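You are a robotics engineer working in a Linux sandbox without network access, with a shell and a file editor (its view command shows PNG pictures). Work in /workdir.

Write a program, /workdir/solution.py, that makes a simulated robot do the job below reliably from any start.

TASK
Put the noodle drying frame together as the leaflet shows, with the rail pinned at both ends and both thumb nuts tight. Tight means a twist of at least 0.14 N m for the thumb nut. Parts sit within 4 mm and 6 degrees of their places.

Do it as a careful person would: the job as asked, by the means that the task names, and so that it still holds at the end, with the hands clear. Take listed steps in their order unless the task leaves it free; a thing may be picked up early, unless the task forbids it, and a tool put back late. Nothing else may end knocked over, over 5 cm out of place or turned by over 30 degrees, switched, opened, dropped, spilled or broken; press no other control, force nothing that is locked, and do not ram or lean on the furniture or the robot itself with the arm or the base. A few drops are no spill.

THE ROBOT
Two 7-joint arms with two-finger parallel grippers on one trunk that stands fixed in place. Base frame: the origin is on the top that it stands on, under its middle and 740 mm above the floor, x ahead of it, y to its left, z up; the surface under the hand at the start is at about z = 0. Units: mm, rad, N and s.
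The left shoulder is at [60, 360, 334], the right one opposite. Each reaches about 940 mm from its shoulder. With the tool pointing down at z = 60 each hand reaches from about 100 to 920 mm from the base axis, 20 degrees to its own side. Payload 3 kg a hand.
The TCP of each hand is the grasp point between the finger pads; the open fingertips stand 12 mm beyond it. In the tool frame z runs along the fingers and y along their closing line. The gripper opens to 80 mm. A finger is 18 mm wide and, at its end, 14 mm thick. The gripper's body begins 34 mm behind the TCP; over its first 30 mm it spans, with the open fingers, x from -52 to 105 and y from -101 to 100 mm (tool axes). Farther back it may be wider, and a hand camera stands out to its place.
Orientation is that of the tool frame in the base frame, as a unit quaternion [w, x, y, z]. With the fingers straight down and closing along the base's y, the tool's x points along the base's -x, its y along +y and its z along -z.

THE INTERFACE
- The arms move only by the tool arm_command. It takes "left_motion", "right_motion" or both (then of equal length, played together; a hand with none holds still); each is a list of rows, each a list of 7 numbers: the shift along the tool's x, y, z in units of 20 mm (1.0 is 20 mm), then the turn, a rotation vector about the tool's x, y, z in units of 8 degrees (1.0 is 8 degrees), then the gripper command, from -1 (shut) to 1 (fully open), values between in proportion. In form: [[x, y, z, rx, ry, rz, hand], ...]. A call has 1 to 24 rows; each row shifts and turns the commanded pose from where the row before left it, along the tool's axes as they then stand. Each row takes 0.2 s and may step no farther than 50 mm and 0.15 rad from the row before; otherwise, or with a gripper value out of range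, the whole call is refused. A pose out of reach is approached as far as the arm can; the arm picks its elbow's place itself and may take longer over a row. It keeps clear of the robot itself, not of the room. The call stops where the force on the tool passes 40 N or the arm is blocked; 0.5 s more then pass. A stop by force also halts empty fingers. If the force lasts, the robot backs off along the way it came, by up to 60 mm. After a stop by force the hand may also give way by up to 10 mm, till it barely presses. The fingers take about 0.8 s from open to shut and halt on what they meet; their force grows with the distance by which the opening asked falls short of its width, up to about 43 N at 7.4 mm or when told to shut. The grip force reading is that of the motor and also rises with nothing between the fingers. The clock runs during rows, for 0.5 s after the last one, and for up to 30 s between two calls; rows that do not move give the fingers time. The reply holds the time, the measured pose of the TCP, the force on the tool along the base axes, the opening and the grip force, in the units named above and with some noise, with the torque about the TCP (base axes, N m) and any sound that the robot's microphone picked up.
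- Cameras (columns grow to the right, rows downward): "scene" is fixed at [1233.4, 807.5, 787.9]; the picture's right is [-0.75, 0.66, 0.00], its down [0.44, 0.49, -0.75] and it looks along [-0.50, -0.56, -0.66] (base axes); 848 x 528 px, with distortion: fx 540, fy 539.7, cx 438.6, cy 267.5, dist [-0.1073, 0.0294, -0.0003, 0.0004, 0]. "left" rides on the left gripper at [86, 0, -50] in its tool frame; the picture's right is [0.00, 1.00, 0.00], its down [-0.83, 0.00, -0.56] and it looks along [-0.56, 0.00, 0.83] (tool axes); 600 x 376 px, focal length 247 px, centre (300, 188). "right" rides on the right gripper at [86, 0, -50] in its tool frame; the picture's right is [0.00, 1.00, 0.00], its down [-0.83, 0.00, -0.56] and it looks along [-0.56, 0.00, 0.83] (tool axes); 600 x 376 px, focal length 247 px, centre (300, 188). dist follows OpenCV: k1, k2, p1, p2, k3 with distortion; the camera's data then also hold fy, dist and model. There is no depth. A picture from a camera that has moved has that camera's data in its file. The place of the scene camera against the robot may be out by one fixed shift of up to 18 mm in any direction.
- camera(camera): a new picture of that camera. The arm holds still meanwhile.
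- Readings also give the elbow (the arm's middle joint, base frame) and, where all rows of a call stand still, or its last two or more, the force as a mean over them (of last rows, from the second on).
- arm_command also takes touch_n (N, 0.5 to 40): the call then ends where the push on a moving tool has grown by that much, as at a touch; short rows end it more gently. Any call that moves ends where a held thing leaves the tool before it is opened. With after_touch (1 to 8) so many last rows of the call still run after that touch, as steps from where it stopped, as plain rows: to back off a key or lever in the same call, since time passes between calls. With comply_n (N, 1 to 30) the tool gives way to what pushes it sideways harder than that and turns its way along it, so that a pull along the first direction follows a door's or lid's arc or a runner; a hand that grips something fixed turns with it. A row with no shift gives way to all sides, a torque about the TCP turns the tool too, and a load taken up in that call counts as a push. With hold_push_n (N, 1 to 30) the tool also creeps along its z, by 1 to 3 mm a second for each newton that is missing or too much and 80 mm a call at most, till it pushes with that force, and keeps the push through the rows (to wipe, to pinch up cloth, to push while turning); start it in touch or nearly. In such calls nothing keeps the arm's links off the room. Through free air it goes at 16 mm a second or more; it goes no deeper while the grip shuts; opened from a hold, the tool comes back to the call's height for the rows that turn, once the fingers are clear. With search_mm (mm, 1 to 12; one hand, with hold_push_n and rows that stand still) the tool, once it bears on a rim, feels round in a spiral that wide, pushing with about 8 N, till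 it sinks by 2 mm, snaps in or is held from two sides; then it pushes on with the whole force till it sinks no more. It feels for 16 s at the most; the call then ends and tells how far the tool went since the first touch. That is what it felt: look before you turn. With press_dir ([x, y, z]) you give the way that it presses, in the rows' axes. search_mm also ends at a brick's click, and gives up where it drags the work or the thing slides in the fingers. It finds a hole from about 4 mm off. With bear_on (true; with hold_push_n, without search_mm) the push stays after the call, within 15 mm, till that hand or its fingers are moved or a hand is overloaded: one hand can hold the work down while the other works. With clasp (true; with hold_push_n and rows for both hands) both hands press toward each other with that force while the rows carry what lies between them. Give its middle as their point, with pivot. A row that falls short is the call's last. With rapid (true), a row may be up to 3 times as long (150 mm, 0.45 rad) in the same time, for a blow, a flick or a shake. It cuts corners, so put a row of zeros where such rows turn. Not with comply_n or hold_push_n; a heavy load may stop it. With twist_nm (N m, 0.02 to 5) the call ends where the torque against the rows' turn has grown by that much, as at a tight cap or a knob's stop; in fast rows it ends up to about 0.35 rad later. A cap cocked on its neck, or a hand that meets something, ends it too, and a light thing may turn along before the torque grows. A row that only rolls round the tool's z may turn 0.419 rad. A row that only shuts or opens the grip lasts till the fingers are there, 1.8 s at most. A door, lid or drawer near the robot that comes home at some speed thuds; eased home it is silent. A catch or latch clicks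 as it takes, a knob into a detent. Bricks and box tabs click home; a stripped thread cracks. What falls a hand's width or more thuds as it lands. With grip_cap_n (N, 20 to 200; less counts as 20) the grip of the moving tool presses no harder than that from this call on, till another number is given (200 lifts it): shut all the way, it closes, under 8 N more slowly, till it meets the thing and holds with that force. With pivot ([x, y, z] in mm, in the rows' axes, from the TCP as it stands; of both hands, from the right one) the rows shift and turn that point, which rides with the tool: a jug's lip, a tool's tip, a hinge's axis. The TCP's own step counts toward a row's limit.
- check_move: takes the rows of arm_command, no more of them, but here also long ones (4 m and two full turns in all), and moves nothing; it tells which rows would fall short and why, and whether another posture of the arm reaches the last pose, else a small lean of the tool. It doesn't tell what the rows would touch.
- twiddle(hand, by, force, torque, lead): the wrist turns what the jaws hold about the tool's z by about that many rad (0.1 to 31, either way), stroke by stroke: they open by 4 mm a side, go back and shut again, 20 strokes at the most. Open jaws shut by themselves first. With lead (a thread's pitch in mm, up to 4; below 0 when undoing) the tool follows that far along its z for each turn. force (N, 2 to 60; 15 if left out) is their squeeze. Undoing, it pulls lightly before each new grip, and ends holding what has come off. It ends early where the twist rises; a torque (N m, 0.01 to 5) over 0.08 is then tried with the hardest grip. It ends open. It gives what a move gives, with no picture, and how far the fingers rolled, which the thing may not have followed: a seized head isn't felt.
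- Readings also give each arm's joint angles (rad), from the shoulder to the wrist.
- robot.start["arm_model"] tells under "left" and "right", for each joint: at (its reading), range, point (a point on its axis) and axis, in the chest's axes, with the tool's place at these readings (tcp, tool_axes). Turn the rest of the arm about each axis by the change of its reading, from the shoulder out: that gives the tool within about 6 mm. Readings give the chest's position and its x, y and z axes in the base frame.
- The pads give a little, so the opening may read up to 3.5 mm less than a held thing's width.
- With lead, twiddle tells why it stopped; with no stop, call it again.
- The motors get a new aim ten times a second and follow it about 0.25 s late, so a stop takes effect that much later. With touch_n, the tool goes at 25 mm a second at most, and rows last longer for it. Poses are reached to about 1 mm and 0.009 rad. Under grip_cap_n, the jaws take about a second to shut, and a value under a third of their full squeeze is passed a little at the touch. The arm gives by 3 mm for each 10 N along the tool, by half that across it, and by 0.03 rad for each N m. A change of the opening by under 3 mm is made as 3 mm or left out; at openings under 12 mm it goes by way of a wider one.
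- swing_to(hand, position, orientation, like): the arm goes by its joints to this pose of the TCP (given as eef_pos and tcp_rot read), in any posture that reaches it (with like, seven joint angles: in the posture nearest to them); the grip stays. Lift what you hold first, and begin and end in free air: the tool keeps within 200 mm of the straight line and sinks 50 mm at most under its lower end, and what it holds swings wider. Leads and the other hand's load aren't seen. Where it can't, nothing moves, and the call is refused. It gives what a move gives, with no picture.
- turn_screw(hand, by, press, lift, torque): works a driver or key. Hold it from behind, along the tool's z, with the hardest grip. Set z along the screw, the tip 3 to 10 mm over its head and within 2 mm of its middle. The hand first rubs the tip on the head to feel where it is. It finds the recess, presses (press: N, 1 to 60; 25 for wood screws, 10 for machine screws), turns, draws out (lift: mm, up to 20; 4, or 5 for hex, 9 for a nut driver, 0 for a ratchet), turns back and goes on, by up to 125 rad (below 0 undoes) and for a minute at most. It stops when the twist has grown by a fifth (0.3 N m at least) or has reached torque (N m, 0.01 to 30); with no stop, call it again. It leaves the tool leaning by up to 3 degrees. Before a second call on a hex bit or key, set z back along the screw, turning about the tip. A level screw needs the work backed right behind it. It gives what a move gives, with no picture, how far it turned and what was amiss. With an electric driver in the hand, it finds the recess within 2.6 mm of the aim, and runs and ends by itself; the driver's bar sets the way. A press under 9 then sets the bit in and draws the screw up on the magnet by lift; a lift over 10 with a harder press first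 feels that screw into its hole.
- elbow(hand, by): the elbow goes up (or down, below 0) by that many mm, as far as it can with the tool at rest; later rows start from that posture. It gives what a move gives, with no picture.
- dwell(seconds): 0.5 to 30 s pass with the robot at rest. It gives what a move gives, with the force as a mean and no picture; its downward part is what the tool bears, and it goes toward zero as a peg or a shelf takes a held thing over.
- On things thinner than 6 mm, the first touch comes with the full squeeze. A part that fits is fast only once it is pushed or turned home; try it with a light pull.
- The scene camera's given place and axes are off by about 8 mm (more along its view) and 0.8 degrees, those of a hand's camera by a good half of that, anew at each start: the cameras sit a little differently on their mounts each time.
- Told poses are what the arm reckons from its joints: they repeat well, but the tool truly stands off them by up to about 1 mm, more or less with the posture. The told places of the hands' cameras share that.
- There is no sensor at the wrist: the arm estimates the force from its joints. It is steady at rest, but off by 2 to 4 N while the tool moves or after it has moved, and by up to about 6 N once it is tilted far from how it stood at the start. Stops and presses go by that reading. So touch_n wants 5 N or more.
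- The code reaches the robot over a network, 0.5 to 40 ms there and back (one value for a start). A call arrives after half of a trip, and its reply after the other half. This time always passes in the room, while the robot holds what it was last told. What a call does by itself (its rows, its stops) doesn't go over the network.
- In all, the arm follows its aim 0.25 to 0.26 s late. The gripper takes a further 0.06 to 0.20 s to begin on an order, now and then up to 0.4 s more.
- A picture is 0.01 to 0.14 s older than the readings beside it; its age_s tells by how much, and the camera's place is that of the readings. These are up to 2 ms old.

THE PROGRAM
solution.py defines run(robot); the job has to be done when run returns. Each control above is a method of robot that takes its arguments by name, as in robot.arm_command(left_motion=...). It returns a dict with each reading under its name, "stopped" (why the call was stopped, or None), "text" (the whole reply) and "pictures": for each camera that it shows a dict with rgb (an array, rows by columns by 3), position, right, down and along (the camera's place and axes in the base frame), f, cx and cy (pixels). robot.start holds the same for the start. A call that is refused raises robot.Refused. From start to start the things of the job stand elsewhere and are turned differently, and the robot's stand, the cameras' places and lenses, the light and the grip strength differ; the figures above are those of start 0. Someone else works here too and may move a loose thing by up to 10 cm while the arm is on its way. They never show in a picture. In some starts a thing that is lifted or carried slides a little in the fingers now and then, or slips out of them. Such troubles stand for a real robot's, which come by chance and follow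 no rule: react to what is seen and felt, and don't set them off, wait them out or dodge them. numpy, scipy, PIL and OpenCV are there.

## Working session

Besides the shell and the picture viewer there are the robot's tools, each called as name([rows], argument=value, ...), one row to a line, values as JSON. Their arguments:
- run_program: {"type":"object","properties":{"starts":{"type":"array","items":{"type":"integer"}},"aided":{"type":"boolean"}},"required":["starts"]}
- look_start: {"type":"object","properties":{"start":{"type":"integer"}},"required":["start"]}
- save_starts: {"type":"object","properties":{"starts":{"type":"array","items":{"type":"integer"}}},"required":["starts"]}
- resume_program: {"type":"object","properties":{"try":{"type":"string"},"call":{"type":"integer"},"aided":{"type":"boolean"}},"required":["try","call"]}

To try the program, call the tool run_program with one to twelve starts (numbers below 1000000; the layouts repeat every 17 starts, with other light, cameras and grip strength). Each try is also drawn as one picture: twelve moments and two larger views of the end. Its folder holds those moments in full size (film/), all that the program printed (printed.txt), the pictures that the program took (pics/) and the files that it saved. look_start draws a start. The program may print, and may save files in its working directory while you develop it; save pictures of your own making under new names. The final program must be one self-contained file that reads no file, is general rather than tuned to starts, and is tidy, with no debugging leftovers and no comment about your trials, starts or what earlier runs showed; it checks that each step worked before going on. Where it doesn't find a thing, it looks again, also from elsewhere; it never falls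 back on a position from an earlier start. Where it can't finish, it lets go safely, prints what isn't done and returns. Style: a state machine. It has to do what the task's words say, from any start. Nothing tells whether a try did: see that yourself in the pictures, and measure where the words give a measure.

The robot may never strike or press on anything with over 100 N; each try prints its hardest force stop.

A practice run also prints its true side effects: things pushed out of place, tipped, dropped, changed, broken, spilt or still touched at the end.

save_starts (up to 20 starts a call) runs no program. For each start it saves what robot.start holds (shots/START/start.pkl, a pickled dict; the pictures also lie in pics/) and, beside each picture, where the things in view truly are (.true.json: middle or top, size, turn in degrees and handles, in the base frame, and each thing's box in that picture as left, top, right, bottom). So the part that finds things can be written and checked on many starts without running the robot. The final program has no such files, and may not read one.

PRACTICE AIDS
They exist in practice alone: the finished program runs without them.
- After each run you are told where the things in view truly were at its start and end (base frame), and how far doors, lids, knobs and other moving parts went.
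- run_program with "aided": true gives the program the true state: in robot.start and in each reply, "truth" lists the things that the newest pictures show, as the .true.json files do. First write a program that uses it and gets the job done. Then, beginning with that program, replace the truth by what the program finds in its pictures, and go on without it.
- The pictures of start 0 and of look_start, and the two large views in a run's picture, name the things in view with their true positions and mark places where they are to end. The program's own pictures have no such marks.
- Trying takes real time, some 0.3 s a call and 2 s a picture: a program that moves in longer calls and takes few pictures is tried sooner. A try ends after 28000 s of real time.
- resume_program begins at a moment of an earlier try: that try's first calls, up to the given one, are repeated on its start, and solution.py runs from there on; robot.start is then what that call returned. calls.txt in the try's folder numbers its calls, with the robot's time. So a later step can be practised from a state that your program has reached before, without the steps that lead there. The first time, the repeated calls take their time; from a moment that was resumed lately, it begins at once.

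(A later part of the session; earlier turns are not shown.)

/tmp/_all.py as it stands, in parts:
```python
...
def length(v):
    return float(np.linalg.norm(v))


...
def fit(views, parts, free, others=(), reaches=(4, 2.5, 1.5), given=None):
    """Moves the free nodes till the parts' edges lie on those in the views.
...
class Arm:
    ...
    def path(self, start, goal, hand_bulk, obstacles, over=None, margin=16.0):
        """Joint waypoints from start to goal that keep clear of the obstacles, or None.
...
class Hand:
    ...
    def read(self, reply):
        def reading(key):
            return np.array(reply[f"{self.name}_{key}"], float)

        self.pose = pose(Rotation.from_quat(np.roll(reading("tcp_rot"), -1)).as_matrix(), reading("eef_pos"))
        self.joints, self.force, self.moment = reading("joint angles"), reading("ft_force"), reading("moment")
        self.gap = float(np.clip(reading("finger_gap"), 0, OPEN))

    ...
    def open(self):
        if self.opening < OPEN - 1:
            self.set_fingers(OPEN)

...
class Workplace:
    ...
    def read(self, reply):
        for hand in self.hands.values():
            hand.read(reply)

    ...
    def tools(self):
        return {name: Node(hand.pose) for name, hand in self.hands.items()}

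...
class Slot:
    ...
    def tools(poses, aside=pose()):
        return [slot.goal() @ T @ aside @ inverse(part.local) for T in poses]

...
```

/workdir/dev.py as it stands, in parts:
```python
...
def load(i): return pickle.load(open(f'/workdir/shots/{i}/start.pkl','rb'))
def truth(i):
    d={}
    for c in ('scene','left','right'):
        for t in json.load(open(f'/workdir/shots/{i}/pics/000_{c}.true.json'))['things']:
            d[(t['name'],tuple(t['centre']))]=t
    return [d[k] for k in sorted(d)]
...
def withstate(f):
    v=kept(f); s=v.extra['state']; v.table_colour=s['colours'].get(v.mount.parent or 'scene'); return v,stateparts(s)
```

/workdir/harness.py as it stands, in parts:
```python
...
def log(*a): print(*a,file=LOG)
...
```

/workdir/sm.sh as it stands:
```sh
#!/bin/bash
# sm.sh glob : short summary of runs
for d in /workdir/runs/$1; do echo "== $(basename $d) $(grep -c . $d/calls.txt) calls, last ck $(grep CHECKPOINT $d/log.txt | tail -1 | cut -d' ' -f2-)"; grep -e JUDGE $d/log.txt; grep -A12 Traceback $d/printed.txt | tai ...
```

run_program(starts=[0,13,27,24,28,31,32,33,39,35,43,40], aided=true)

```text
start 0: the program ran to its end; ended at 1301 s after 697 calls; force stops 0; side effects: none; picture: runs/032_start0/film.png
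truly, at the start (base frame, mm): frame plank middle [641.0, 121.0, 14.0], turned 84.0 degrees; frame upright middle [718.0, 329.0, 8.0], turned 1.0 degrees; notched arm middle [669.0, 643.0, 11.0], turned 90.0 degrees; locking pin middle [787.0, 139.0, 9.0], turned -140.0 degrees; frame upright middle [710.0, 417.0, 8.0], turned 14.0 degrees; notched arm middle [657.0, 548.0, 11.0], turned 70.0 degrees; locking pin middle [833.0, 271.0, 24.0], turned -141.0 degrees; frame rail middle [750.0, 127.0, 10.0], turned 87.0 degrees; drying rod middle [611.0, -346.0, 16.0], turned 167.0 degrees; drying rod middle [620.0, -307.0, 16.0], turned 167.0 degrees; drying rod middle [631.0, -264.0, 16.0], turned 167.0 degrees; drying rod middle [640.0, -223.0, 16.0], turned 167.0 degrees; drying rod middle [650.0, -182.0, 16.0], turned 167.0 degrees; drying rod middle [659.0, -141.0, 16.0], turned 167.0 degrees; thumb nut middle [870.0, 23.0, 8.0], turned 16.0 degrees; thumb nut middle [838.0, 87.0, 8.0], turned 0.0 degrees
truly, at the end (base frame, mm): frame plank middle [639.0, 116.0, 14.0], turned 83.0 degrees; frame upright middle [653.0, 230.0, 118.0], turned -98.0 degrees; notched arm middle [653.0, 230.0, 209.0], turned 83.0 degrees; locking pin middle [623.0, -16.0, 101.0], turned -124.0 degrees; frame upright middle [626.0, 2.0, 118.0], turned -98.0 degrees; notched arm middle [626.0, 2.0, 209.0], turned 83.0 degrees; locking pin middle [655.0, 250.0, 101.0], turned -162.0 degrees; frame rail middle [639.0, 116.0, 97.0], turned 83.0 degrees; drying rod middle [671.0, 113.0, 217.0], turned -97.0 degrees; drying rod middle [700.0, 108.0, 217.0], turned -97.0 degrees; drying rod middle [578.0, 122.0, 217.0], turned -97.0 degrees; drying rod middle [607.0, 119.0, 217.0],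 turned -97.0 degrees; drying rod middle [731.0, 105.0, 217.0], turned -97.0 degrees; drying rod middle [547.0, 126.0, 217.0], turned -97.0 degrees; thumb nut middle [626.0, 2.0, 228.0], turned 128.0 degrees; thumb nut middle [653.0, 230.0, 228.0], turned 136.0 degrees
Trouble: the pin cannot be brought to its place as it is held.
Trouble: the pin cannot be brought to its place as it is held.
The frame is together.

start 13: the program ran to its end; ended at 857 s after 454 calls; force stops 0; side effects: none; picture: runs/032_start13/film.png
truly, at the start (base frame, mm): frame plank middle [636.0, 103.0, 14.0], turned 81.0 degrees; frame upright middle [772.0, 321.0, 8.0], turned 11.0 degrees; notched arm middle [612.0, 532.0, 11.0], turned -92.0 degrees; locking pin middle [757.0, 119.0, 24.0], turned -170.0 degrees; frame upright middle [716.0, 415.0, 8.0], turned -5.0 degrees; notched arm middle [735.0, 643.0, 11.0], turned -64.0 degrees; locking pin middle [752.0, 237.0, 24.0], turned -6.0 degrees; frame rail middle [800.0, 100.0, 10.0], turned 90.0 degrees; drying rod middle [681.0, -325.0, 16.0], turned 172.0 degrees; drying rod middle [687.0, -286.0, 16.0], turned 172.0 degrees; drying rod middle [693.0, -242.0, 16.0], turned 172.0 degrees; drying rod middle [699.0, -201.0, 16.0], turned 172.0 degrees; drying rod middle [705.0, -159.0, 16.0], turned 172.0 degrees; drying rod middle [711.0, -118.0, 16.0], turned 172.0 degrees; thumb nut middle [854.0, -29.0, 8.0], turned -12.0 degrees; thumb nut middle [893.0, 72.0, 8.0], turned 74.0 degrees
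truly, at the end (base frame, mm): frame plank middle [636.0, 104.0, 14.0], turned 81.0 degrees; frame upright middle [617.0, -9.0, 118.0], turned -101.0 degrees; notched arm middle [654.0, 218.0, 209.0], turned -99.0 degrees; locking pin middle [613.0, -29.0, 101.0], turned 42.0 degrees; frame upright middle [654.0, 218.0, 118.0], turned -99.0 degrees; notched arm middle [617.0, -9.0, 209.0], turned -101.0 degrees; locking pin middle [657.0, 235.0, 101.0], turned -4.0 degrees; frame rail middle [635.0, 102.0, 97.0], turned 81.0 degrees; drying rod middle [681.0, -325.0, 16.0], turned 172.0 degrees; drying rod middle [687.0, -286.0, 16.0], turned 172.0 degrees; drying rod middle [693.0, -242.0, 16.0], turned 172.0 degrees; drying rod middle [699.0, -201.0, 16.0], turned 172.0 degrees; drying rod middle [705.0, -159.0, 16.0], turned 172.0 degrees; drying rod middle [711.0, -118.0, 16.0], turned 172.0 degrees; thumb nut middle [617.0, -9.0, 228.0], turned -50.0 degrees; thumb nut middle [893.0, 72.0, 8.0], turned 74.0 degrees
Trouble: no nut can be taken to its place.
Trouble: no nut can be taken to its place.
Trouble: no nut can be taken to its place.
Trouble: no nut can be taken to its place.
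Trouble: no nut can be taken to its place.
Trouble: no nut can be taken to its place.
Trouble: no nut can be taken to its place.
Not done: nut, rod, rod, rod, rod, rod, rod

start 27: the program ran to its end; ended at 1211 s after 648 calls; force stops 0; side effects: none; picture: runs/032_start27/film.png
truly, at the start (base frame, mm): frame plank middle [640.0, 273.0, 14.0], turned 93.0 degrees; frame upright middle [658.0, 476.0, 8.0], turned -2.0 degrees; notched arm middle [725.0, 629.0, 11.0], turned 98.0 degrees; locking pin middle [834.0, 208.0, 24.0], turned 168.0 degrees; frame upright middle [698.0, 556.0, 8.0], turned 6.0 degrees; notched arm middle [680.0, 787.0, 11.0], turned -85.0 degrees; locking pin middle [871.0, 313.0, 24.0], turned -140.0 degrees; frame rail middle [741.0, 250.0, 10.0], turned 87.0 degrees; drying rod middle [668.0, -209.0, 16.0], turned -163.0 degrees; drying rod middle [657.0, -171.0, 16.0], turned -163.0 degrees; drying rod middle [643.0, -129.0, 16.0], turned -163.0 degrees; drying rod middle [631.0, -89.0, 16.0], turned -163.0 degrees; drying rod middle [618.0, -49.0, 16.0], turned -163.0 degrees; drying rod middle [606.0, -9.0, 16.0], turned -163.0 degrees; thumb nut middle [834.0, 107.0, 8.0], turned 89.0 degrees; thumb nut middle [808.0, 156.0, 8.0], turned -57.0 degrees
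truly, at the end (base frame, mm): frame plank middle [639.0, 274.0, 14.0], turned 92.0 degrees; frame upright middle [635.0, 388.0, 118.0], turned -89.0 degrees; notched arm middle [635.0, 389.0, 209.0], turned 91.0 degrees; locking pin middle [634.0, 407.0, 101.0], turned 143.0 degrees; frame upright middle [644.0, 158.0, 118.0], turned 91.0 degrees; notched arm middle [644.0, 159.0, 209.0], turned -88.0 degrees; locking pin middle [645.0, 139.0, 101.0], turned 24.0 degrees; frame rail middle [639.0, 273.0, 97.0], turned 92.0 degrees; drying rod middle [548.0, 270.0, 217.0], turned -88.0 degrees; drying rod middle [577.0, 270.0, 217.0], turned -88.0 degrees; drying rod middle [671.0, 276.0, 217.0], turned -88.0 degrees; drying rod middle [608.0, 272.0, 217.0], turned -88.0 degrees; drying rod middle [702.0, 276.0, 217.0], turned -88.0 degrees; drying rod middle [732.0, 278.0, 217.0], turned -88.0 degrees; thumb nut middle [644.0, 158.0, 228.0], turned 142.0 degrees; thumb nut middle [635.0, 388.0, 228.0], turned -20.0 degrees
The frame is together.

start 24: the program ran to its end; ended at 1297 s after 643 calls; force stops 0; side effects: none; picture: runs/032_start24/film.png
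truly, at the start (base frame, mm): frame plank middle [642.0, 236.0, 14.0], turned 95.0 degrees; frame upright middle [706.0, 456.0, 8.0], turned 8.0 degrees; notched arm middle [563.0, 627.0, 11.0], turned -87.0 degrees; locking pin middle [834.0, 284.0, 26.0], turned 88.0 degrees; frame upright middle [663.0, 536.0, 8.0], turned -1.0 degrees; notched arm middle [743.0, 758.0, 11.0], turned -51.0 degrees; locking pin middle [850.0, 431.0, 24.0], turned -169.0 degrees; frame rail middle [743.0, 231.0, 10.0], turned 89.0 degrees; drying rod middle [660.0, -216.0, 16.0], turned 164.0 degrees; drying rod middle [671.0, -178.0, 16.0], turned 164.0 degrees; drying rod middle [684.0, -136.0, 16.0], turned 164.0 degrees; drying rod middle [696.0, -95.0, 16.0], turned 164.0 degrees; drying rod middle [708.0, -55.0, 16.0], turned 164.0 degrees; drying rod middle [720.0, -15.0, 16.0], turned 164.0 degrees; thumb nut middle [790.0, 115.0, 8.0], turned 39.0 degrees; thumb nut middle [833.0, 179.0, 8.0], turned -165.0 degrees
truly, at the end (base frame, mm): frame plank middle [643.0, 235.0, 14.0], turned 95.0 degrees; frame upright middle [634.0, 349.0, 118.0], turned -87.0 degrees; notched arm middle [634.0, 349.0, 209.0], turned -87.0 degrees; locking pin middle [632.0, 366.0, 101.0], turned 80.0 degrees; frame upright middle [653.0, 120.0, 118.0], turned -87.0 degrees; notched arm middle [653.0, 120.0, 209.0], turned -86.0 degrees; locking pin middle [655.0, 100.0, 101.0], turned -15.0 degrees; frame rail middle [644.0, 233.0, 97.0], turned -85.0 degrees; drying rod middle [552.0, 227.0, 217.0], turned -85.0 degrees; drying rod middle [612.0, 232.0, 217.0], turned -85.0 degrees; drying rod middle [675.0, 238.0, 217.0], turned -85.0 degrees; drying rod middle [735.0, 244.0,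 217.0], turned -85.0 degrees; drying rod middle [705.0, 240.0, 217.0], turned -85.0 degrees; drying rod middle [582.0, 227.0, 217.0], turned -85.0 degrees; thumb nut middle [653.0, 120.0, 228.0], turned 25.0 degrees; thumb nut middle [634.0, 349.0, 228.0], turned -125.0 degrees
Trouble: something has been moved.
Trouble: the arm does not go in.
The frame is together.

start 28: the program ran to its end; ended at 1334 s after 667 calls; force stops 0; side effects: none; picture: runs/032_start28/film.png
truly, at the start (base frame, mm): frame plank middle [647.0, 83.0, 14.0], turned -86.0 degrees; frame upright middle [642.0, 308.0, 8.0], turned 0.0 degrees; notched arm middle [753.0, 458.0, 11.0], turned -89.0 degrees; locking pin middle [849.0, 233.0, 26.0], turned 106.0 degrees; frame upright middle [757.0, 394.0, 8.0], turned 3.0 degrees; notched arm middle [669.0, 616.0, 11.0], turned 43.0 degrees; locking pin middle [787.0, 290.0, 24.0], turned -64.0 degrees; frame rail middle [750.0, 100.0, 10.0], turned 90.0 degrees; drying rod middle [718.0, -365.0, 16.0], turned -168.0 degrees; drying rod middle [709.0, -326.0, 16.0], turned -168.0 degrees; drying rod middle [700.0, -283.0, 16.0], turned -168.0 degrees; drying rod middle [691.0, -242.0, 16.0], turned -168.0 degrees; drying rod middle [682.0, -201.0, 16.0], turned -168.0 degrees; drying rod middle [673.0, -160.0, 16.0], turned -168.0 degrees; thumb nut middle [840.0, -12.0, 8.0], turned 130.0 degrees; thumb nut middle [792.0, 96.0, 8.0], turned 104.0 degrees
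truly, at the end (base frame, mm): frame plank middle [647.0, 83.0, 14.0], turned -86.0 degrees; frame upright middle [638.0, 198.0, 118.0], turned -87.0 degrees; notched arm middle [655.0, -32.0, 209.0], turned -88.0 degrees; locking pin middle [656.0, -50.0, 101.0], turned 26.0 degrees; frame upright middle [655.0, -31.0, 118.0], turned 93.0 degrees; notched arm middle [638.0, 198.0, 209.0], turned 94.0 degrees; frame rail middle [647.0, 84.0, 97.0], turned 94.0 degrees; drying rod middle [739.0, 88.0, 217.0], turned 94.0 degrees; drying rod middle [678.0, 86.0, 217.0], turned -86.0 degrees; drying rod middle [708.0, 87.0, 217.0], turned -86.0 degrees; drying rod middle [615.0, 82.0, 217.0], turned -86.0 degrees; drying rod middle [585.0, 80.0, 217.0], turned -86.0 degrees; drying rod middle [555.0, 75.0, 217.0], turned 94.0 degrees; thumb nut middle [638.0, 198.0, 228.0], turned -95.0 degrees; thumb nut middle [655.0, -32.0, 228.0], turned 76.0 degrees
The frame is together.

start 31: the program ran to its end; ended at 1366 s after 747 calls; force stops 0; side effects: none; picture: runs/032_start31/film.png
truly, at the start (base frame, mm): frame plank middle [582.0, 142.0, 14.0], turned 92.0 degrees; frame upright middle [734.0, 365.0, 8.0], turned -7.0 degrees; notched arm middle [568.0, 539.0, 11.0], turned 92.0 degrees; locking pin middle [885.0, 132.0, 24.0], turned -113.0 degrees; frame upright middle [658.0, 458.0, 8.0], turned 0.0 degrees; notched arm middle [617.0, 662.0, 11.0], turned 99.0 degrees; locking pin middle [751.0, 210.0, 24.0], turned -61.0 degrees; frame rail middle [687.0, 142.0, 10.0], turned 90.0 degrees; drying rod middle [706.0, -294.0, 16.0], turned -175.0 degrees; drying rod middle [702.0, -255.0, 16.0], turned -175.0 degrees;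 drying rod middle [698.0, -211.0, 16.0], turned -175.0 degrees; drying rod middle [694.0, -169.0, 16.0], turned -175.0 degrees; drying rod middle [690.0, -127.0, 16.0], turned -175.0 degrees; drying rod middle [686.0, -85.0, 16.0], turned -175.0 degrees; thumb nut middle [776.0, 14.0, 8.0], turned 101.0 degrees; thumb nut middle [849.0, 68.0, 8.0], turned -87.0 degrees
truly, at the end (base frame, mm): frame plank middle [582.0, 143.0, 14.0], turned 93.0 degrees; frame upright middle [588.0, 28.0, 118.0], turned -89.0 degrees; notched arm middle [577.0, 258.0, 209.0], turned 91.0 degrees; locking pin middle [587.0, 11.0, 101.0], turned 13.0 degrees; frame upright middle [577.0, 258.0, 118.0], turned -89.0 degrees; notched arm middle [588.0, 28.0, 209.0], turned 91.0 degrees; locking pin middle [577.0, 278.0, 101.0], turned -45.0 degrees; frame rail middle [582.0, 145.0, 97.0], turned 92.0 degrees; drying rod middle [614.0, 145.0, 217.0], turned -87.0 degrees; drying rod middle [521.0, 139.0, 217.0], turned -87.0 degrees; drying rod middle [551.0, 142.0, 217.0], turned -87.0 degrees; drying rod middle [644.0, 147.0, 217.0], turned -87.0 degrees; drying rod middle [675.0, 147.0, 217.0], turned -87.0 degrees; drying rod middle [491.0, 139.0, 217.0], turned 93.0 degrees; thumb nut middle [588.0, 28.0, 228.0], turned 58.0 degrees; thumb nut middle [577.0, 258.0, 228.0], turned -111.0 degrees
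Trouble: the rail has slipped out of the fingers.
Trouble: the frame is not where it was.
Trouble: the nut does not go in.
The frame is together.

start 32: the program ran to its end; ended at 1168 s after 615 calls; force stops 0; side effects: none; picture: runs/032_start32/film.png
truly, at the start (base frame, mm): frame plank middle [567.0, 77.0, 14.0], turned 83.0 degrees; frame upright middle [690.0, 277.0, 8.0], turned 5.0 degrees; notched arm middle [714.0, 439.0, 11.0], turned 88.0 degrees; locking pin middle [801.0, 123.0, 26.0], turned 63.0 degrees; frame upright middle [742.0, 365.0, 8.0], turned 5.0 degrees; notched arm middle [754.0, 504.0, 11.0], turned 99.0 degrees; locking pin middle [832.0, 279.0, 24.0], turned -2.0 degrees; frame rail middle [724.0, 66.0, 10.0], turned 90.0 degrees; drying rod middle [694.0, -350.0, 16.0], turned 177.0 degrees; drying rod middle [696.0, -310.0, 16.0], turned 177.0 degrees; drying rod middle [698.0, -266.0, 16.0], turned 177.0 degrees; drying rod middle [701.0, -224.0, 16.0], turned 177.0 degrees; drying rod middle [703.0, -182.0, 16.0], turned 177.0 degrees; drying rod middle [706.0, -140.0, 16.0], turned 177.0 degrees; thumb nut middle [827.0, -57.0, 8.0], turned -59.0 degrees; thumb nut middle [773.0, -54.0, 8.0], turned -119.0 degrees
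truly, at the end (base frame, mm): frame plank middle [570.0, 78.0, 14.0], turned 83.0 degrees; frame upright middle [555.0, -36.0, 118.0], turned -99.0 degrees; notched arm middle [555.0, -36.0, 209.0], turned 82.0 degrees; locking pin middle [586.0, 211.0, 101.0], turned 50.0 degrees; frame upright middle [584.0, 192.0, 118.0], turned -99.0 degrees; notched arm middle [584.0, 192.0, 209.0], turned 81.0 degrees; locking pin middle [553.0, -55.0, 101.0], turned 156.0 degrees; frame rail middle [570.0, 78.0, 97.0], turned 83.0 degrees; drying rod middle [601.0, 76.0, 217.0], turned -97.0 degrees; drying rod middle [661.0, 67.0, 217.0], turned -97.0 degrees; drying rod middle [632.0, 73.0, 217.0], turned -97.0 degrees; drying rod middle [508.0, 88.0, 217.0], turned -97.0 degrees; drying rod middle [538.0, 84.0, 217.0], turned -97.0 degrees; drying rod middle [478.0, 91.0, 217.0], turned -97.0 degrees; thumb nut middle [555.0, -36.0, 228.0], turned 158.0 degrees; thumb nut middle [584.0, 192.0, 228.0], turned -76.0 degrees
The frame is together.

start 33: the program ran to its end; ended at 1141 s after 597 calls; force stops 0; side effects: none; picture: runs/032_start33/film.png
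truly, at the start (base frame, mm): frame plank middle [597.0, 170.0, 14.0], turned 77.0 degrees; frame upright middle [739.0, 376.0, 8.0], turned 6.0 degrees; notched arm middle [730.0, 539.0, 11.0], turned 92.0 degrees; locking pin middle [787.0, 90.0, 24.0], turned -112.0 degrees; frame upright middle [675.0, 454.0, 8.0], turned 5.0 degrees; notched arm middle [742.0, 645.0, 11.0], turned 120.0 degrees; locking pin middle [803.0, 301.0, 24.0], turned 145.0 degrees; frame rail middle [750.0, 150.0, 10.0], turned 90.0 degrees; drying rod middle [649.0, -326.0, 16.0], turned 178.0 degrees; drying rod middle [650.0, -286.0, 16.0], turned 178.0 degrees; drying rod middle [652.0, -242.0, 16.0], turned 178.0 degrees; drying rod middle [653.0, -200.0, 16.0], turned 178.0 degrees; drying rod middle [655.0, -158.0, 16.0], turned 178.0 degrees; drying rod middle [656.0, -116.0, 16.0], turned 178.0 degrees; thumb nut middle [723.0, -43.0, 8.0], turned -82.0 degrees; thumb nut middle [836.0, 60.0, 8.0], turned 5.0 degrees
truly, at the end (base frame, mm): frame plank middle [598.0, 170.0, 14.0], turned 77.0 degrees; frame upright middle [572.0, 58.0, 118.0], turned -104.0 degrees; notched arm middle [624.0, 283.0, 209.0], turned 75.0 degrees; locking pin middle [568.0, 39.0, 101.0], turned -113.0 degrees; frame upright middle [624.0, 282.0, 118.0], turned -105.0 degrees; notched arm middle [571.0, 58.0, 209.0], turned 76.0 degrees; locking pin middle [628.0, 299.0, 101.0], turned 100.0 degrees; frame rail middle [598.0, 169.0, 97.0], turned 77.0 degrees; drying rod middle [567.0, 179.0, 217.0], turned -103.0 degrees; drying rod middle [538.0, 187.0, 217.0], turned -103.0 degrees; drying rod middle [629.0, 165.0, 217.0], turned -103.0 degrees; drying rod middle [508.0, 191.0, 217.0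], turned 77.0 degrees; drying rod middle [687.0, 151.0, 217.0], turned -103.0 degrees; drying rod middle [658.0, 157.0, 217.0], turned -103.0 degrees; thumb nut middle [572.0, 58.0, 228.0], turned -21.0 degrees; thumb nut middle [624.0, 282.0, 228.0], turned -40.0 degrees
The frame is together.

start 39: the program ran to its end; ended at 1343 s after 646 calls; force stops 0; side effects: none; picture: runs/032_start39/film.png
truly, at the start (base frame, mm): frame plank middle [591.0, 135.0, 14.0], turned 104.0 degrees; frame upright middle [687.0, 360.0, 8.0], turned 9.0 degrees; notched arm middle [843.0, 459.0, 11.0], turned -176.0 degrees; locking pin middle [777.0, 270.0, 24.0], turned 166.0 degrees; frame upright middle [660.0, 474.0, 8.0], turned 0.0 degrees; notched arm middle [631.0, 707.0, 11.0], turned -165.0 degrees; locking pin middle [879.0, 316.0, 24.0], turned -168.0 degrees; frame rail middle [726.0, 143.0, 10.0], turned 87.0 degrees; drying rod middle [646.0, -307.0, 16.0], turned 169.0 degrees; drying rod middle [654.0, -268.0, 16.0], turned 169.0 degrees; drying rod middle [662.0, -225.0, 16.0], turned 169.0 degrees; drying rod middle [671.0, -183.0, 16.0], turned 169.0 degrees; drying rod middle [679.0, -142.0, 16.0], turned 169.0 degrees; drying rod middle [687.0, -101.0, 16.0], turned 169.0 degrees; thumb nut middle [778.0, 138.0, 8.0], turned -87.0 degrees; thumb nut middle [803.0, 59.0, 8.0], turned 100.0 degrees
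truly, at the end (base frame, mm): frame plank middle [592.0, 136.0, 14.0], turned 105.0 degrees; frame upright middle [563.0, 248.0, 118.0], turned -77.0 degrees; notched arm middle [621.0, 25.0, 209.0], turned 103.0 degrees; locking pin middle [559.0, 264.0, 101.0], turned 165.0 degrees; frame upright middle [621.0, 25.0, 118.0], turned -77.0 degrees; notched arm middle [563.0, 247.0, 209.0], turned 103.0 degrees; locking pin middle [627.0, 6.0, 101.0], turned 98.0 degrees; frame rail middle [592.0, 134.0, 97.0], turned 105.0 degrees; drying rod middle [561.0, 128.0, 217.0], turned -75.0 degrees; drying rod middle [623.0, 143.0, 217.0], turned -75.0 degrees; drying rod middle [532.0, 121.0, 217.0], turned -75.0 degrees; drying rod middle [681.0, 158.0, 217.0], turned -75.0 degrees; drying rod middle [503.0, 113.0, 217.0], turned 105.0 degrees; drying rod middle [652.0, 151.0, 217.0], turned 105.0 degrees; thumb nut middle [621.0, 25.0, 228.0], turned -101.0 degrees; thumb nut middle [563.0, 248.0, 228.0], turned 175.0 degrees
Trouble: the place of the arm is not where it should be.
Trouble: no rod can be taken to its place.
The frame is together.

start 35: the program ran to its end; ended at 1296 s after 640 calls; force stops 0; side effects: none; picture: runs/032_start35/film.png
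truly, at the start (base frame, mm): frame plank middle [630.0, 128.0, 14.0], turned 84.0 degrees; frame upright middle [630.0, 364.0, 8.0], turned -6.0 degrees; notched arm middle [683.0, 531.0, 11.0], turned 98.0 degrees; locking pin middle [844.0, 123.0, 24.0], turned -23.0 degrees; frame upright middle [736.0, 450.0, 8.0], turned 1.0 degrees; notched arm middle [718.0, 643.0, 11.0], turned -103.0 degrees; locking pin middle [831.0, 294.0, 24.0], turned -75.0 degrees; frame rail middle [751.0, 101.0, 10.0], turned 87.0 degrees; drying rod middle [587.0, -319.0, 16.0], turned 179.0 degrees; drying rod middle [588.0, -279.0, 16.0], turned 179.0 degrees; drying rod middle [589.0, -235.0, 16.0], turned 179.0 degrees; drying rod middle [590.0, -193.0, 16.0], turned 179.0 degrees; drying rod middle [591.0, -151.0, 16.0], turned 179.0 degrees; drying rod middle [592.0, -109.0, 16.0], turned 179.0 degrees; thumb nut middle [836.0, -82.0, 8.0], turned 78.0 degrees; thumb nut middle [801.0, 71.0, 8.0], turned -14.0 degrees
truly, at the end (base frame, mm): frame plank middle [631.0, 128.0, 14.0], turned 84.0 degrees; frame upright middle [620.0, 13.0, 118.0], turned -97.0 degrees; notched arm middle [643.0, 242.0, 209.0], turned 84.0 degrees; locking pin middle [617.0, -5.0, 101.0], turned 2.0 degrees; frame upright middle [643.0, 242.0, 118.0], turned -97.0 degrees; notched arm middle [620.0, 13.0, 209.0], turned -97.0 degrees; locking pin middle [644.0, 261.0, 101.0], turned -100.0 degrees; frame rail middle [631.0, 127.0, 97.0], turned 84.0 degrees; drying rod middle [570.0, 133.0, 217.0], turned -96.0 degrees; drying rod middle [540.0, 137.0, 217.0], turned 84.0 degrees; drying rod middle [600.0, 131.0, 217.0], turned 84.0 degrees; drying rod middle [693.0, 121.0, 217.0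], turned 84.0 degrees; drying rod middle [723.0, 120.0, 217.0], turned -96.0 degrees; drying rod middle [663.0, 126.0, 217.0], turned -96.0 degrees; thumb nut middle [620.0, 13.0, 228.0], turned -28.0 degrees; thumb nut middle [643.0, 242.0, 228.0], turned 75.0 degrees
Trouble: something has been moved.
The frame is together.

start 43: the program ran to its end; ended at 1261 s after 639 calls; force stops 0; side effects: none; picture: runs/032_start43/film.png
truly, at the start (base frame, mm): frame plank middle [660.0, 153.0, 14.0], turned -88.0 degrees; frame upright middle [730.0, 363.0, 8.0], turned 9.0 degrees; notched arm middle [638.0, 688.0, 11.0], turned -97.0 degrees; locking pin middle [829.0, 216.0, 26.0], turned 88.0 degrees; frame upright middle [722.0, 441.0, 8.0], turned 6.0 degrees; notched arm middle [722.0, 567.0, 11.0], turned -82.0 degrees; locking pin middle [793.0, 221.0, 24.0], turned -88.0 degrees; frame rail middle [750.0, 150.0, 10.0], turned 90.0 degrees; drying rod middle [711.0, -301.0, 16.0], turned -172.0 degrees; drying rod middle [705.0, -262.0, 16.0], turned -172.0 degrees; drying rod middle [698.0, -218.0, 16.0], turned -172.0 degrees; drying rod middle [692.0, -176.0, 16.0], turned -172.0 degrees; drying rod middle [686.0, -135.0, 16.0], turned -172.0 degrees; drying rod middle [680.0, -93.0, 16.0], turned -172.0 degrees; thumb nut middle [838.0, 78.0, 8.0], turned 150.0 degrees; thumb nut middle [791.0, 160.0, 8.0], turned 80.0 degrees
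truly, at the end (base frame, mm): frame plank middle [661.0, 153.0, 14.0], turned -88.0 degrees; frame upright middle [665.0, 38.0, 118.0], turned -90.0 degrees; notched arm middle [658.0, 268.0, 209.0], turned -90.0 degrees; locking pin middle [666.0, 20.0, 101.0], turned -121.0 degrees; frame upright middle [658.0, 268.0, 118.0], turned -90.0 degrees; notched arm middle [666.0, 38.0, 209.0], turned -88.0 degrees; locking pin middle [656.0, 287.0, 101.0], turned -86.0 degrees; frame rail middle [661.0, 153.0, 97.0], turned 92.0 degrees; drying rod middle [600.0, 151.0, 217.0], turned -88.0 degrees; drying rod middle [630.0, 153.0, 217.0], turned -88.0 degrees; drying rod middle [693.0, 154.0, 217.0], turned -88.0 degrees; drying rod middle [570.0, 150.0, 217.0], turned -88.0 degrees; drying rod middle [754.0, 156.0, 217.0], turned -88.0 degrees; drying rod middle [723.0, 154.0, 217.0], turned -88.0 degrees; thumb nut middle [658.0, 268.0, 228.0], turned -98.0 degrees; thumb nut middle [665.0, 38.0, 228.0], turned -164.0 degrees
Trouble: the arm has slipped out of the fingers.
The frame is together.

start 40: the program ran to its end; ended at 1212 s after 635 calls; force stops 0; side effects: none; picture: runs/032_start40/film.png
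truly, at the start (base frame, mm): frame plank middle [643.0, 164.0, 14.0], turned 97.0 degrees; frame upright middle [672.0, 366.0, 8.0], turned 5.0 degrees; notched arm middle [682.0, 545.0, 11.0], turned 95.0 degrees; locking pin middle [860.0, 127.0, 24.0], turned 61.0 degrees; frame upright middle [703.0, 453.0, 8.0], turned -3.0 degrees; notched arm middle [523.0, 675.0, 11.0], turned -136.0 degrees; locking pin middle [813.0, 303.0, 24.0], turned 20.0 degrees; frame rail middle [755.0, 142.0, 10.0], turned 89.0 degrees; drying rod middle [657.0, -324.0, 16.0], turned 178.0 degrees; drying rod middle [659.0, -284.0, 16.0], turned 178.0 degrees; drying rod middle [661.0, -240.0, 16.0], turned 178.0 degrees; drying rod middle [663.0, -198.0, 16.0], turned 178.0 degrees; drying rod middle [665.0, -156.0, 16.0], turned 178.0 degrees; drying rod middle [666.0, -114.0, 16.0], turned 178.0 degrees; thumb nut middle [822.0, -23.0, 8.0], turned 51.0 degrees; thumb nut middle [806.0, 98.0, 8.0], turned 103.0 degrees
truly, at the end (base frame, mm): frame plank middle [644.0, 165.0, 14.0], turned 98.0 degrees; frame upright middle [659.0, 51.0, 118.0], turned -84.0 degrees; notched arm middle [629.0, 279.0, 209.0], turned 96.0 degrees; locking pin middle [663.0, 30.0, 101.0], turned 112.0 degrees; frame upright middle [629.0, 279.0, 118.0], turned -84.0 degrees; notched arm middle [659.0, 51.0, 209.0], turned 96.0 degrees; locking pin middle [627.0, 296.0, 101.0], turned 11.0 degrees; frame rail middle [645.0, 162.0, 97.0], turned 98.0 degrees; drying rod middle [613.0, 160.0, 217.0], turned -82.0 degrees; drying rod middle [553.0, 152.0, 217.0], turned -82.0 degrees; drying rod middle [583.0, 156.0, 217.0], turned -82.0 degrees; drying rod middle [676.0, 169.0, 217.0],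 turned -82.0 degrees; drying rod middle [706.0, 173.0, 217.0], turned -82.0 degrees; drying rod middle [735.0, 178.0, 217.0], turned -82.0 degrees; thumb nut middle [629.0, 279.0, 228.0], turned -19.0 degrees; thumb nut middle [659.0, 51.0, 228.0], turned 154.0 degrees
The frame is together.
```

```bash
cd /workdir; ./sm.sh "032*" 150 9
```

```text
== 032_start0 697 calls, last ck 15 call 682 cpu 213.2
JUDGE upright 1.7 1.2 | rail 0.5 | pin 1.2 1.2 | arm 1.6 1.1 | nut 1.6 1.1 | rod 0.7 0.7 1.0 1.0 1.7 1.4 t 1300.8
321:SLID [-124.24 -0.25 64.65 175.77 0.11 -38.76] [-120.43 -0.29 62.66 175.69 0.07 -38.91] 0.6965363663776512 0.8310872379225425
425:SHIFTED upright [-116.08 0.33 28.02 -0.41 -0.06 -0.02] [-116.1 0.14 28.12 -1.78 -2.11 -0.62] 763 820
446:SHIFTED plank [639.17 117.69 0.33 0.01 -0. 83.39] [638.89 117.07 0.53 0.02 0.01 83.48] 660 824
538:TROUBLE the pin cannot be brought to its place as it is held
564:TROUBLE the pin cannot be brought to its place as it is held
895:SHIFTED upright [-115.9 0.02 28.52 0.5 0.08 -0.9 ] [-116. -0.04 28.53 0.43 0.24 -0.65] 554 630
1105:SHIFTED rail [ 0.62 0.07 98. -0.02 -0.02 -0.12] [-3.38 -0.06 97.99 -0.31 -0.03 -0.1 ] 537 549
== 032_start13 454 calls, last ck 08 call 371 cpu 135.4
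JUDGE upright 1.9 0.8 | rail 2.3 | pin 2.2 1.4 | arm 1.8 0.6 | nut 1.8 230.6 | rod 289.3 292.5 298.8 321.3 335.5 351.7 t 856.5
211:SLID [-47.85 0.33 28.13 0.24 110.34 -0.26] [-49.49 0.08 26.47 0.01 108.06 -0.07] 0.30653851684253286 0.9319219083927847
722:TROUBLE no nut can be taken to its place
746:TROUBLE no nut can be taken to its place
768:TROUBLE no nut can be taken to its place
790:TROUBLE no nut can be taken to its place
812:TROUBLE no nut can be taken to its place
834:TROUBLE no nut can be taken to its place
856:TROUBLE no nut can be taken to its place
== 032_start24 643 calls, last ck 15 call 628 cpu 217.9
JUDGE upright 0.8 2.0 | rail 2.3 | pin 1.6 2.6 | arm 0.6 1.9 | nut 0.6 1.9 | rod 1.1 0.5 0.3 0.9 2.7 0.7 t 1297.1
176:LOOSE block [834.85 309.43 0.09 0.01 0. 88.3 ] [834.85 307.43 0.09 0.01 0. 88.3 ]
177:GONE block [834.42 308.33 0.1 0.01 0.01 88.1 ]
178:TROUBLE something has been moved
205:SEEK 834.4208548592467 308.3300295686725 [('nut', [552.0, 770.0, 0.0, 0.0, 0.0, 0.0], 0.98), ('nut', [372.0, 734.0, 0.0, 0.0, 0.0, 0.0], 0.97)] ['
498:SHIFTED plank [642.09 234.18 -0.55 -0.01 0.01 94.85] [642.1 235.34 -1.1 -0.03 0.02 94.87] 193 256
607:entered arm True [ 0.1 1. 21.9] [ 0.7 -0.5 2.2]
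617:entered arm True [ 1.8 1.3 21.7] [ 0.6 -0.7 1. ]
627:entered arm True [-0.1 -1.7 21. ] [-0.5 -1. 4. ]
637:entered arm True [-1. 0.4 20.9] [-0.7 -1. 1.9]
== 032_start27 648 calls, last ck 15 call 565 cpu 160.4
JUDGE upright 1.1 2.0 | rail 1.1 | pin 1.8 1.1 | arm 1.3 0.9 | nut 1.0 1.9 | rod 1.3 1.1 0.9 1.3 1.8 1.2 t 1210.7
218:SLID [-48.54 0.09 26.96 147.36 -0.09 103.27] [ -51.8 -0.02 25.35 -143.37 -0.06 -108.8 ] 0.3034662421523561 0.9686311187531271
589:SLID [ -0.12 -0.03 13.84 127.2 127.22 0.27] [ -0.73 -0.01 13.7 -127.2 -127.29 0.02] 0.6172088458793461 0.8261946059069337
895:SHIFTED rail [-0.59 0.16 97.98 0.56 0.01 0.06] [-2.59 0.15 97.95 0.79 0.03 0.05] 541 560
1028:SHIFTED rail [-0.86 0.24 97.97 0.37 0.02 0.09] [-2.86 0.28 97.96 0.29 0.02 0.09] 680 686
1078:ASTRAY rod [3.04 0.56 0.71]
1128:ASTRAY rod [2.96 0.03 0.45]
1129:ASTRAY rod [2.67 0.12 0.55]
1130:ASTRAY rod [ 3.29 -0.07 0.52]
== 032_start28 667 calls, last ck 15 call 626 cpu 229.8
JUDGE upright 1.3 1.8 | rail 1.1 | pin 1.8 0.9 | arm 1.2 0.7 | nut 1.2 0.7 | rod 1.6 1.3 1.3 1.2 0.9 1.4 t 1333.8
194:SLID [-48.42 -1.1 27.21 0.1 109.69 0.2 ] [-51.1 -0.83 28.48 -0.01 109.37 0.09] 0.4917101320942602 0.9337440960300432
289:SLID [-50.78 0.26 22.83 142.78 0.2 109.57] [-58.09 0.53 22.44 139.82 0.15 113.17] 0.3095085963300944 0.9109372447256535
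680:SHIFTED rail [ 0.05 0.55 97.82 -0.21 -0. 0. ] [ 4.05 0.53 97.75 -0.24 0.01 0.02] 430 440
726:SLID [ -0.12 -0.52 16.24 109.61 142.45 0.26] [ 1.5 -0.77 17.27 109.71 142.57 0.13] 0.16493621428670177 0.8121839426728918
862:SHIFTED rail [ 1.97 0.11 97.84 0.39 -0.06 0.14] [ 3.97 0.09 97.97 0.55 -0.07 0.19] 519 534
870:SHIFTED rail [ 4.01 0.15 97.88 0.38 -0.07 0.21] [ 0.11 0.17 97.92 0.4 -0.06 0.22] 484 503
1162:LOCATE [647.17 82.09 0.94 0.01 -0.01 93.91] [(np.float64(0.65), [646.91, 81.67, 94.07]), (np.float64(0.65), [646.91, 81.67, 94.07]), (np.float64(
1176:ASTRAY rod [2.6 0.03 1.02]
== 032_start31 747 calls, last ck 15 call 732 cpu 202.1
JUDGE upright 1.0 1.5 | rail 2.1 | pin 2.8 2.4 | arm 0.8 1.4 | nut 0.8 1.4 | rod 1.4 0.8 0.4 1.2 1.2 1.2 t 1365.9
130:SLID [-10.7 -0.03 17.05 -15.77 119.13 -9.11] [-10.64 -0.03 17.86 -16.03 121.11 -8.9 ] 0.7572016281785436 0.973404255319149
244:TROUBLE the rail has slipped out of the fingers
284:SEEK 687.21956911148 142.2502485469962 [('nut', [848.96, 68.6, -0.01, 0.0, 0.0, -0.0], 0.95), ('rail', [685.18, 142.57, 10.0, 126.76, 127.8, -0.0]
472:SHIFTED upright [116.4 0.16 28.02 -0.35 -0.41 -0.25] [115.56 -0.26 28.06 -0.77 1.47 -0.12] 568 629
637:SHIFTED upright [-115.99 -0.02 28.03 0.28 0.07 -0.4 ] [-116.05 0.02 28.06 0.46 0.07 0.03] 450 465
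638:SHIFTED rail [ 0.28 -0.36 97.91 -0.19 0.04 0.1 ] [-0.39 -0.53 97.8 -0.26 0.07 0.17] 465 472
730:SLID [ -9.51 0.12 16.88 52.62 126.37 21.79] [ -6.09 -0.11 12.11 49.07 117.78 25.22] 0.4782608695652174 0.8285714285714286
758:LOST FRAME plank 0.63/32 upright 0.78/87,0.69/7 arm 0.41/296 pin 0.61/12 rail 0.31/53 nut 0.66/45
759:TROUBLE the frame is not where it was
== 032_start32 615 calls, last ck 15 call 565 cpu 153.7
JUDGE upright 1.5 1.2 | rail 0.5 | pin 0.8 0.6 | arm 1.4 1.1 | nut 1.4 1.1 | rod 0.4 2.6 2.1 2.1 2.5 1.9 t 1167.5
220:SLID [-123.76 0.26 64.9 175.64 -0.01 -39.17] [-120.94 0.29 63.38 175.58 -0.02 -39.35] 0.7931642703261798 0.936108788683353
405:SHIFTED upright [-116.51 0.2 27.92 -0.04 0.06 0.2 ] [-115.45 -0.29 28.06 -0.4 -1.76 -0.02] 556 659
1107:ASTRAY rod [ 2.93 -0.56 0.39]
== 032_start33 597 calls, last ck 15 call 581 cpu 145.7
JUDGE upright 1.1 1.1 | rail 1.1 | pin 0.7 1.6 | arm 1.4 0.1 | nut 1.0 1.0 | rod 1.8 1.1 2.2 1.8 3.1 0.5 t 1141.4
417:SLID [-11.89 0.15 16.05 104.17 80.11 60.13] [-10.87 -0.72 18.75 105.18 80.7 59.31] 0.2702702702702703 1.0
432:SHIFTED upright [-115.39 -0.18 28.77 0.17 0.09 -0.02] [-115.23 0.1 28.23 0.21 -0.1 0.09] 550 628
546:entered arm True [ 1.1 -1. 22.4] [-1.5 0.6 1.9]
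1097:LOCATE [597.89 170.41 0.62 -0.02 0.01 76.66] [(np.float64(0.55), [598.01, 169.57, 77.07]), (np.float64(0.59), [597.2, 170.03, 77.49]), (np.float6
1098:SHIFTED upright [-115.78 0.02 28.42 -0.44 0.08 -0.27] [-115.89 0.01 28.19 -0.07 0.08 -0.29] 2428 2460
== 032_start35 640 calls, last ck 15 call 624 cpu 225.9
JUDGE upright 1.3 1.5 | rail 1.1 | pin 0.6 1.2 | arm 1.2 1.4 | nut 1.2 1.4 | rod 1.7 0.7 1.4 0.9 1.6 0.8 t 1296.0
83:LOOSE nut [797.32 72.87 -0.01 0. 0. 0. ] [791.32 74.87 -0.01 0. 0. 0. ]
84:GONE nut [787.95 73.34 -0.01 0. 0. -0. ]
85:TROUBLE something has been moved
121:SEEK 787.9480942000824 73.33693502494812 [('nut', [836.3, -82.17, 0.0, 0.0, 0.0, 0.0], 0.99), ('nut', [796.84, -23.69, -0.0, 0.0, 0.0, -0.0], 0.95
729:SHIFTED upright [-116.02 0.01 28.09 -0.09 0.32 0.03] [-116. -0.02 28.22 0.49 0.17 0.05] 519 566
770:SHIFTED rail [-1.37 0.18 97.54 -0.65 0. -0.04] [ 0.63 0.03 97.21 -0.73 0. -0.05] 532 552
793:SHIFTED rail [ 0.36 0.28 97.55 -0.48 -0.03 0.05] [-3.63 0.27 97.59 -0.29 0.05 0.11] 552 558
825:SHIFTED upright [115.83 -0.01 28.12 0.08 -0.25 0.68] [115.97 -0.02 28.15 -0. -0.68 0.94] 563 626
== 032_start39 646 calls, last ck 15 call 630 cpu 296.3
JUDGE upright 1.5 1.1 | rail 2.1 | pin 0.8 2.3 | arm 1.5 1.5 | nut 1.5 1.0 | rod 1.8 1.1 1.3 0.4 1.1 0.8 t 1343.4
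401:SHIFTED upright [-116.39 0.11 28.2 1.21 -0.66 0.14] [-115.53 -0.34 28.33 0.02 -1.97 -0.34] 704 778
524:SHIFTED rail [-1.46 0.85 98.04 1.1 -0.11 0.14] [-4.45 1. 98.2 1.64 -0.1 0.29] 678 692
530:entered pin True [ 3. 0.1 31.4] [0.9 0. 0.6]
537:SHIFTED rail [-4.81 0.82 98.18 1.58 -0.14 0.28] [-1.88 0.88 98.33 1.63 -0.17 0.32] 677 688
586:TROUBLE the place of the arm is not where it should be
825:SHIFTED rail [ 0.22 -0.55 97.8 0.16 -0.16 -0.09] [ 1.73 -0.67 97.68 -0.18 -0.31 -0.16] 698 704
884:SHIFTED upright [115.98 0.05 28.13 0.02 1.76 -0.36] [115.88 0.09 28.06 -0.24 0.17 -1.62] 376 441
933:SHIFTED plank [592.25 136.52 -0.24 -0.01 -0. 104.71] [591.9 134.69 0.27 -0.02 -0.01 104.22] 366 429
1113:TROUBLE no rod can be taken to its place
== 032_start40 635 calls, last ck 15 call 619 cpu 182.5
JUDGE upright 1.5 1.5 | rail 3.2 | pin 2.4 2.4 | arm 1.4 1.4 | nut 1.4 1.4 | rod 0.3 0.9 0.6 0.9 0.6 0.3 t 1212.2
409:SHIFTED upright [-116.14 -0.46 28.43 -0.32 0.41 0.04] [-116.07 -0.46 28.22 0.05 -1.25 -0.6 ] 794 855
420:SHIFTED upright [-115.58 -0.36 28.69 0.59 1.08 -0.53] [-115.77 -0.48 28.59 0.17 2.43 -0.64] 829 860
448:SHIFTED rail [-23.06 -0.35 98.17 0.49 0.08 0.16] [-27.92 -0.39 98.13 0.49 -0.02 0.22] 502 515
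506:entered pin True [ 0.7 -0. 31.6] [-3. -0.1 1.6]
803:SHIFTED rail [ 0.27 -0.24 97.85 -0.15 -0.04 0.01] [ 2.27 -0.27 97.73 -0.24 -0.07 0.01] 633 644
== 032_start43 639 calls, last ck 15 call 624 cpu 218.7
JUDGE upright 1.5 1.1 | rail 0.5 | pin 0.6 1.1 | arm 1.4 1.3 | nut 1.4 0.9 | rod 1.0 1.0 1.5 0.2 1.2 1.1 t 1261.0
577:TROUBLE the arm has slipped out of the fingers
609:SEEK 720.4194881490051 565.7265322492915 [('nut', [516.0, 482.0, 0.0, 0.0, 0.0, 0.0], 0.98), ('arm', [721.51, 565.57, 0.01, -0.0, -0.0, 98.44], 0.
675:SHIFTED rail [ 0.06 0.66 97.68 -0.34 0.05 0.07] [ 4.06 0.6 97.47 -0.4 0.08 0.11] 478 497
856:SHIFTED plank [660.62 152.31 0.48 0.01 -0. 91.86] [660.33 152.3 0.56 0.01 -0. 91.7 ] 486 607
1022:SHIFTED rail [ 1.28 -0.07 97.75 -0.48 0.08 0.2 ] [ 5.29 -0.19 97.76 -0.48 0.09 0.27] 589 603
```

```bash
cd /workdir && ls runs/032_start27 | grep -v "^v[0-9]" | tr '\n' ' '; cat > t_.py <<'EOF'
from dev import *
print([t['centre'] for t in truth(10) if 'rod' in t['name']])
for d in sorted(glob.glob('runs/027_start*'))+sorted(glob.glob('runs/032_start*')):
    if not os.path.exists(d+'/ck_15.pkl'): continue
    st=int(d.split('start')[1]); T=np.array([t['centre'] for t in truth(st%17) if t['name']=='drying rod'],float)
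    L=open(d+'/log.txt').read().split('\n'); out=[]
    S=[T_ for k,T_,par,_ in pickle.load(open(d+'/ck_00.pkl','rb'))['state']['parts'] if k=='rod']
    def err(b):
        ax=b[:3,0]*np.sign(b[0,0]); t=T[np.linalg.norm(T-b[:3,3],axis=1).argmin()]; return (b[:3,3]-t)@ax
    close=[]
    for i,l in enumerate(L):
        if l.startswith('PLAN rod'):
            n=next(x.split('= ')[1] for x in L[i:] if x.startswith('   = '))
            v,P=withstate(f'{d}/{n}.pkl')
            B=[p for p in P if p.kind=='rod' and p.parent is None]
            tcp=v.tools[v.mount.parent].local
            b=min(B,key=lambda p:length((p.local-tcp)[:2,3]))
            if '032' in d: fit([v],[b],{b:(1.5,1.5,.7,.1,.1,2)},P)
            close.append('%.1f%s'%(err(b.local),'+' if tcp[0,0]>0 else '-'))
    ins=[l.split('[')[1].split()[0] for l in L if l.startswith('  inspect rod')]
    j=[l for l in L if l.startswith('JUDGE')][0].split('rod')[1].split('t')[0]
    print(d[5:],'survey',np.round(np.mean([err(b) for b in S]),1),'close',*close[:6],'| J',j)
EOF
python3 t_.py
```

```text
calls.txt ck_00.pkl ck_01.pkl ck_02.pkl ck_03.pkl ck_04.pkl ck_05.pkl ck_06.pkl ck_07.pkl ck_08.pkl ck_09.pkl ck_10.pkl ck_11.pkl ck_12.pkl ck_13.pkl ck_14.pkl ck_15.pkl film film.png log.txt pics printed.txt solution.py [[606.0, -9.0, 16.0], [618.0, -49.0, 16.0], [631.0, -89.0, 16.0], [643.0, -129.0, 16.0], [657.0, -171.0, 16.0], [668.0, -209.0, 16.0]]
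027_start12 survey -1.3 close 0.5+ -2.4- -3.0- -2.1- -1.6- -2.8- | J  1.9 1.2 1.4 1.7 0.4 0.2 
027_start18 survey -1.6 close -2.0+ -79.6- -0.4+ -1.8- -2.1- -1.2+ | J  1.7 0.6 1.4 1.1 0.9 0.7 
027_start19 survey 0.5 close 0.1+ 0.2- 0.6- -0.0- 0.1+ -0.2- | J  0.9 1.6 1.4 1.0 0.7 0.7 
027_start20 survey 0.4 close 0.0+ 0.1- -0.7- -0.9- 0.2+ 1.0+ | J  1.2 0.9 0.9 1.8 1.4 1.1 
027_start22 survey 0.5 close -0.6- 2.0+ -0.8- -1.2- 0.5+ 2.6+ | J  1.5 0.9 5.1 1.8 1.0 2.2 
027_start23 survey -1.1 close 0.4+ -1.7+ -2.0- -2.3- -1.6- -2.6- | J  1.8 0.7 2.2 0.3 0.8 0.4 
027_start25 survey -0.8 close 0.8+ 0.2+ -1.2+ -1.4- -0.5+ -1.9- | J  2.0 0.7 0.6 1.7 0.6 1.6 
027_start4 survey 0.8 close 0.8- 0.9- -1.0- 0.7- 1.1- 0.8- | J  0.7 0.9 1.9 1.8 0.6 1.7 
027_start9 survey -1.4 close -1.4+ -2.4- -2.2- -2.9- -1.0+ -2.3- | J  1.6 1.0 1.2 0.5 1.1 1.7 
032_start0 survey -1.3 close -2.0+ -1.9- -2.5- -3.3- -1.8- -2.0- | J  0.7 0.7 1.0 1.0 1.7 1.4 
032_start24 survey -0.5 close 0.7+ -1.0+ -1.1+ -0.4+ 0.1- -1.5- | J  1.1 0.5 0.3 0.9 2.7 0.7 
032_start27 survey -1.8 close 0.3+ -0.2+ -0.6+ -0.5+ -2.4- -2.9- | J  1.3 1.1 0.9 1.3 1.8 1.2 
032_start28 survey -0.7 close -1.1- -1.2- -1.6- -1.6- -0.5+ -0.9- | J  1.6 1.3 1.3 1.2 0.9 1.4 
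032_start31 survey -0.0 close -1.1- -1.4- -1.5- -1.4- -0.0+ -0.8- | J  1.4 0.8 0.4 1.2 1.2 1.2 
032_start32 survey -0.2 close -1.7- -0.4- -1.7- -0.8- -1.5- -0.6- | J  0.4 2.6 2.1 2.1 2.5 1.9 
032_start33 survey -0.8 close 0.7+ -1.1+ -1.8- -2.1- -2.0- 1.0+ | J  1.8 1.1 2.2 1.8 3.1 0.5 
032_start35 survey -1.0 close -2.4- -0.5+ 0.1+ -1.9- -2.3- 0.2+ | J  1.7 0.7 1.4 0.9 1.6 0.8 
032_start39 survey -0.6 close -0.9+ -1.9- -2.1- -1.8- 0.8+ 0.8+ | J  1.8 1.1 1.3 0.4 1.1 0.8 
032_start40 survey -0.2 close 1.2+ -0.9+ -0.7- -0.7- -0.7+ -0.3- | J  0.3 0.9 0.6 0.9 0.6 0.3 
032_start43 survey -0.7 close -0.7+ -1.0- -1.4- -1.6- -0.0+ -1.5- | J  1.0 1.0 1.5 0.2 1.2 1.1 
```

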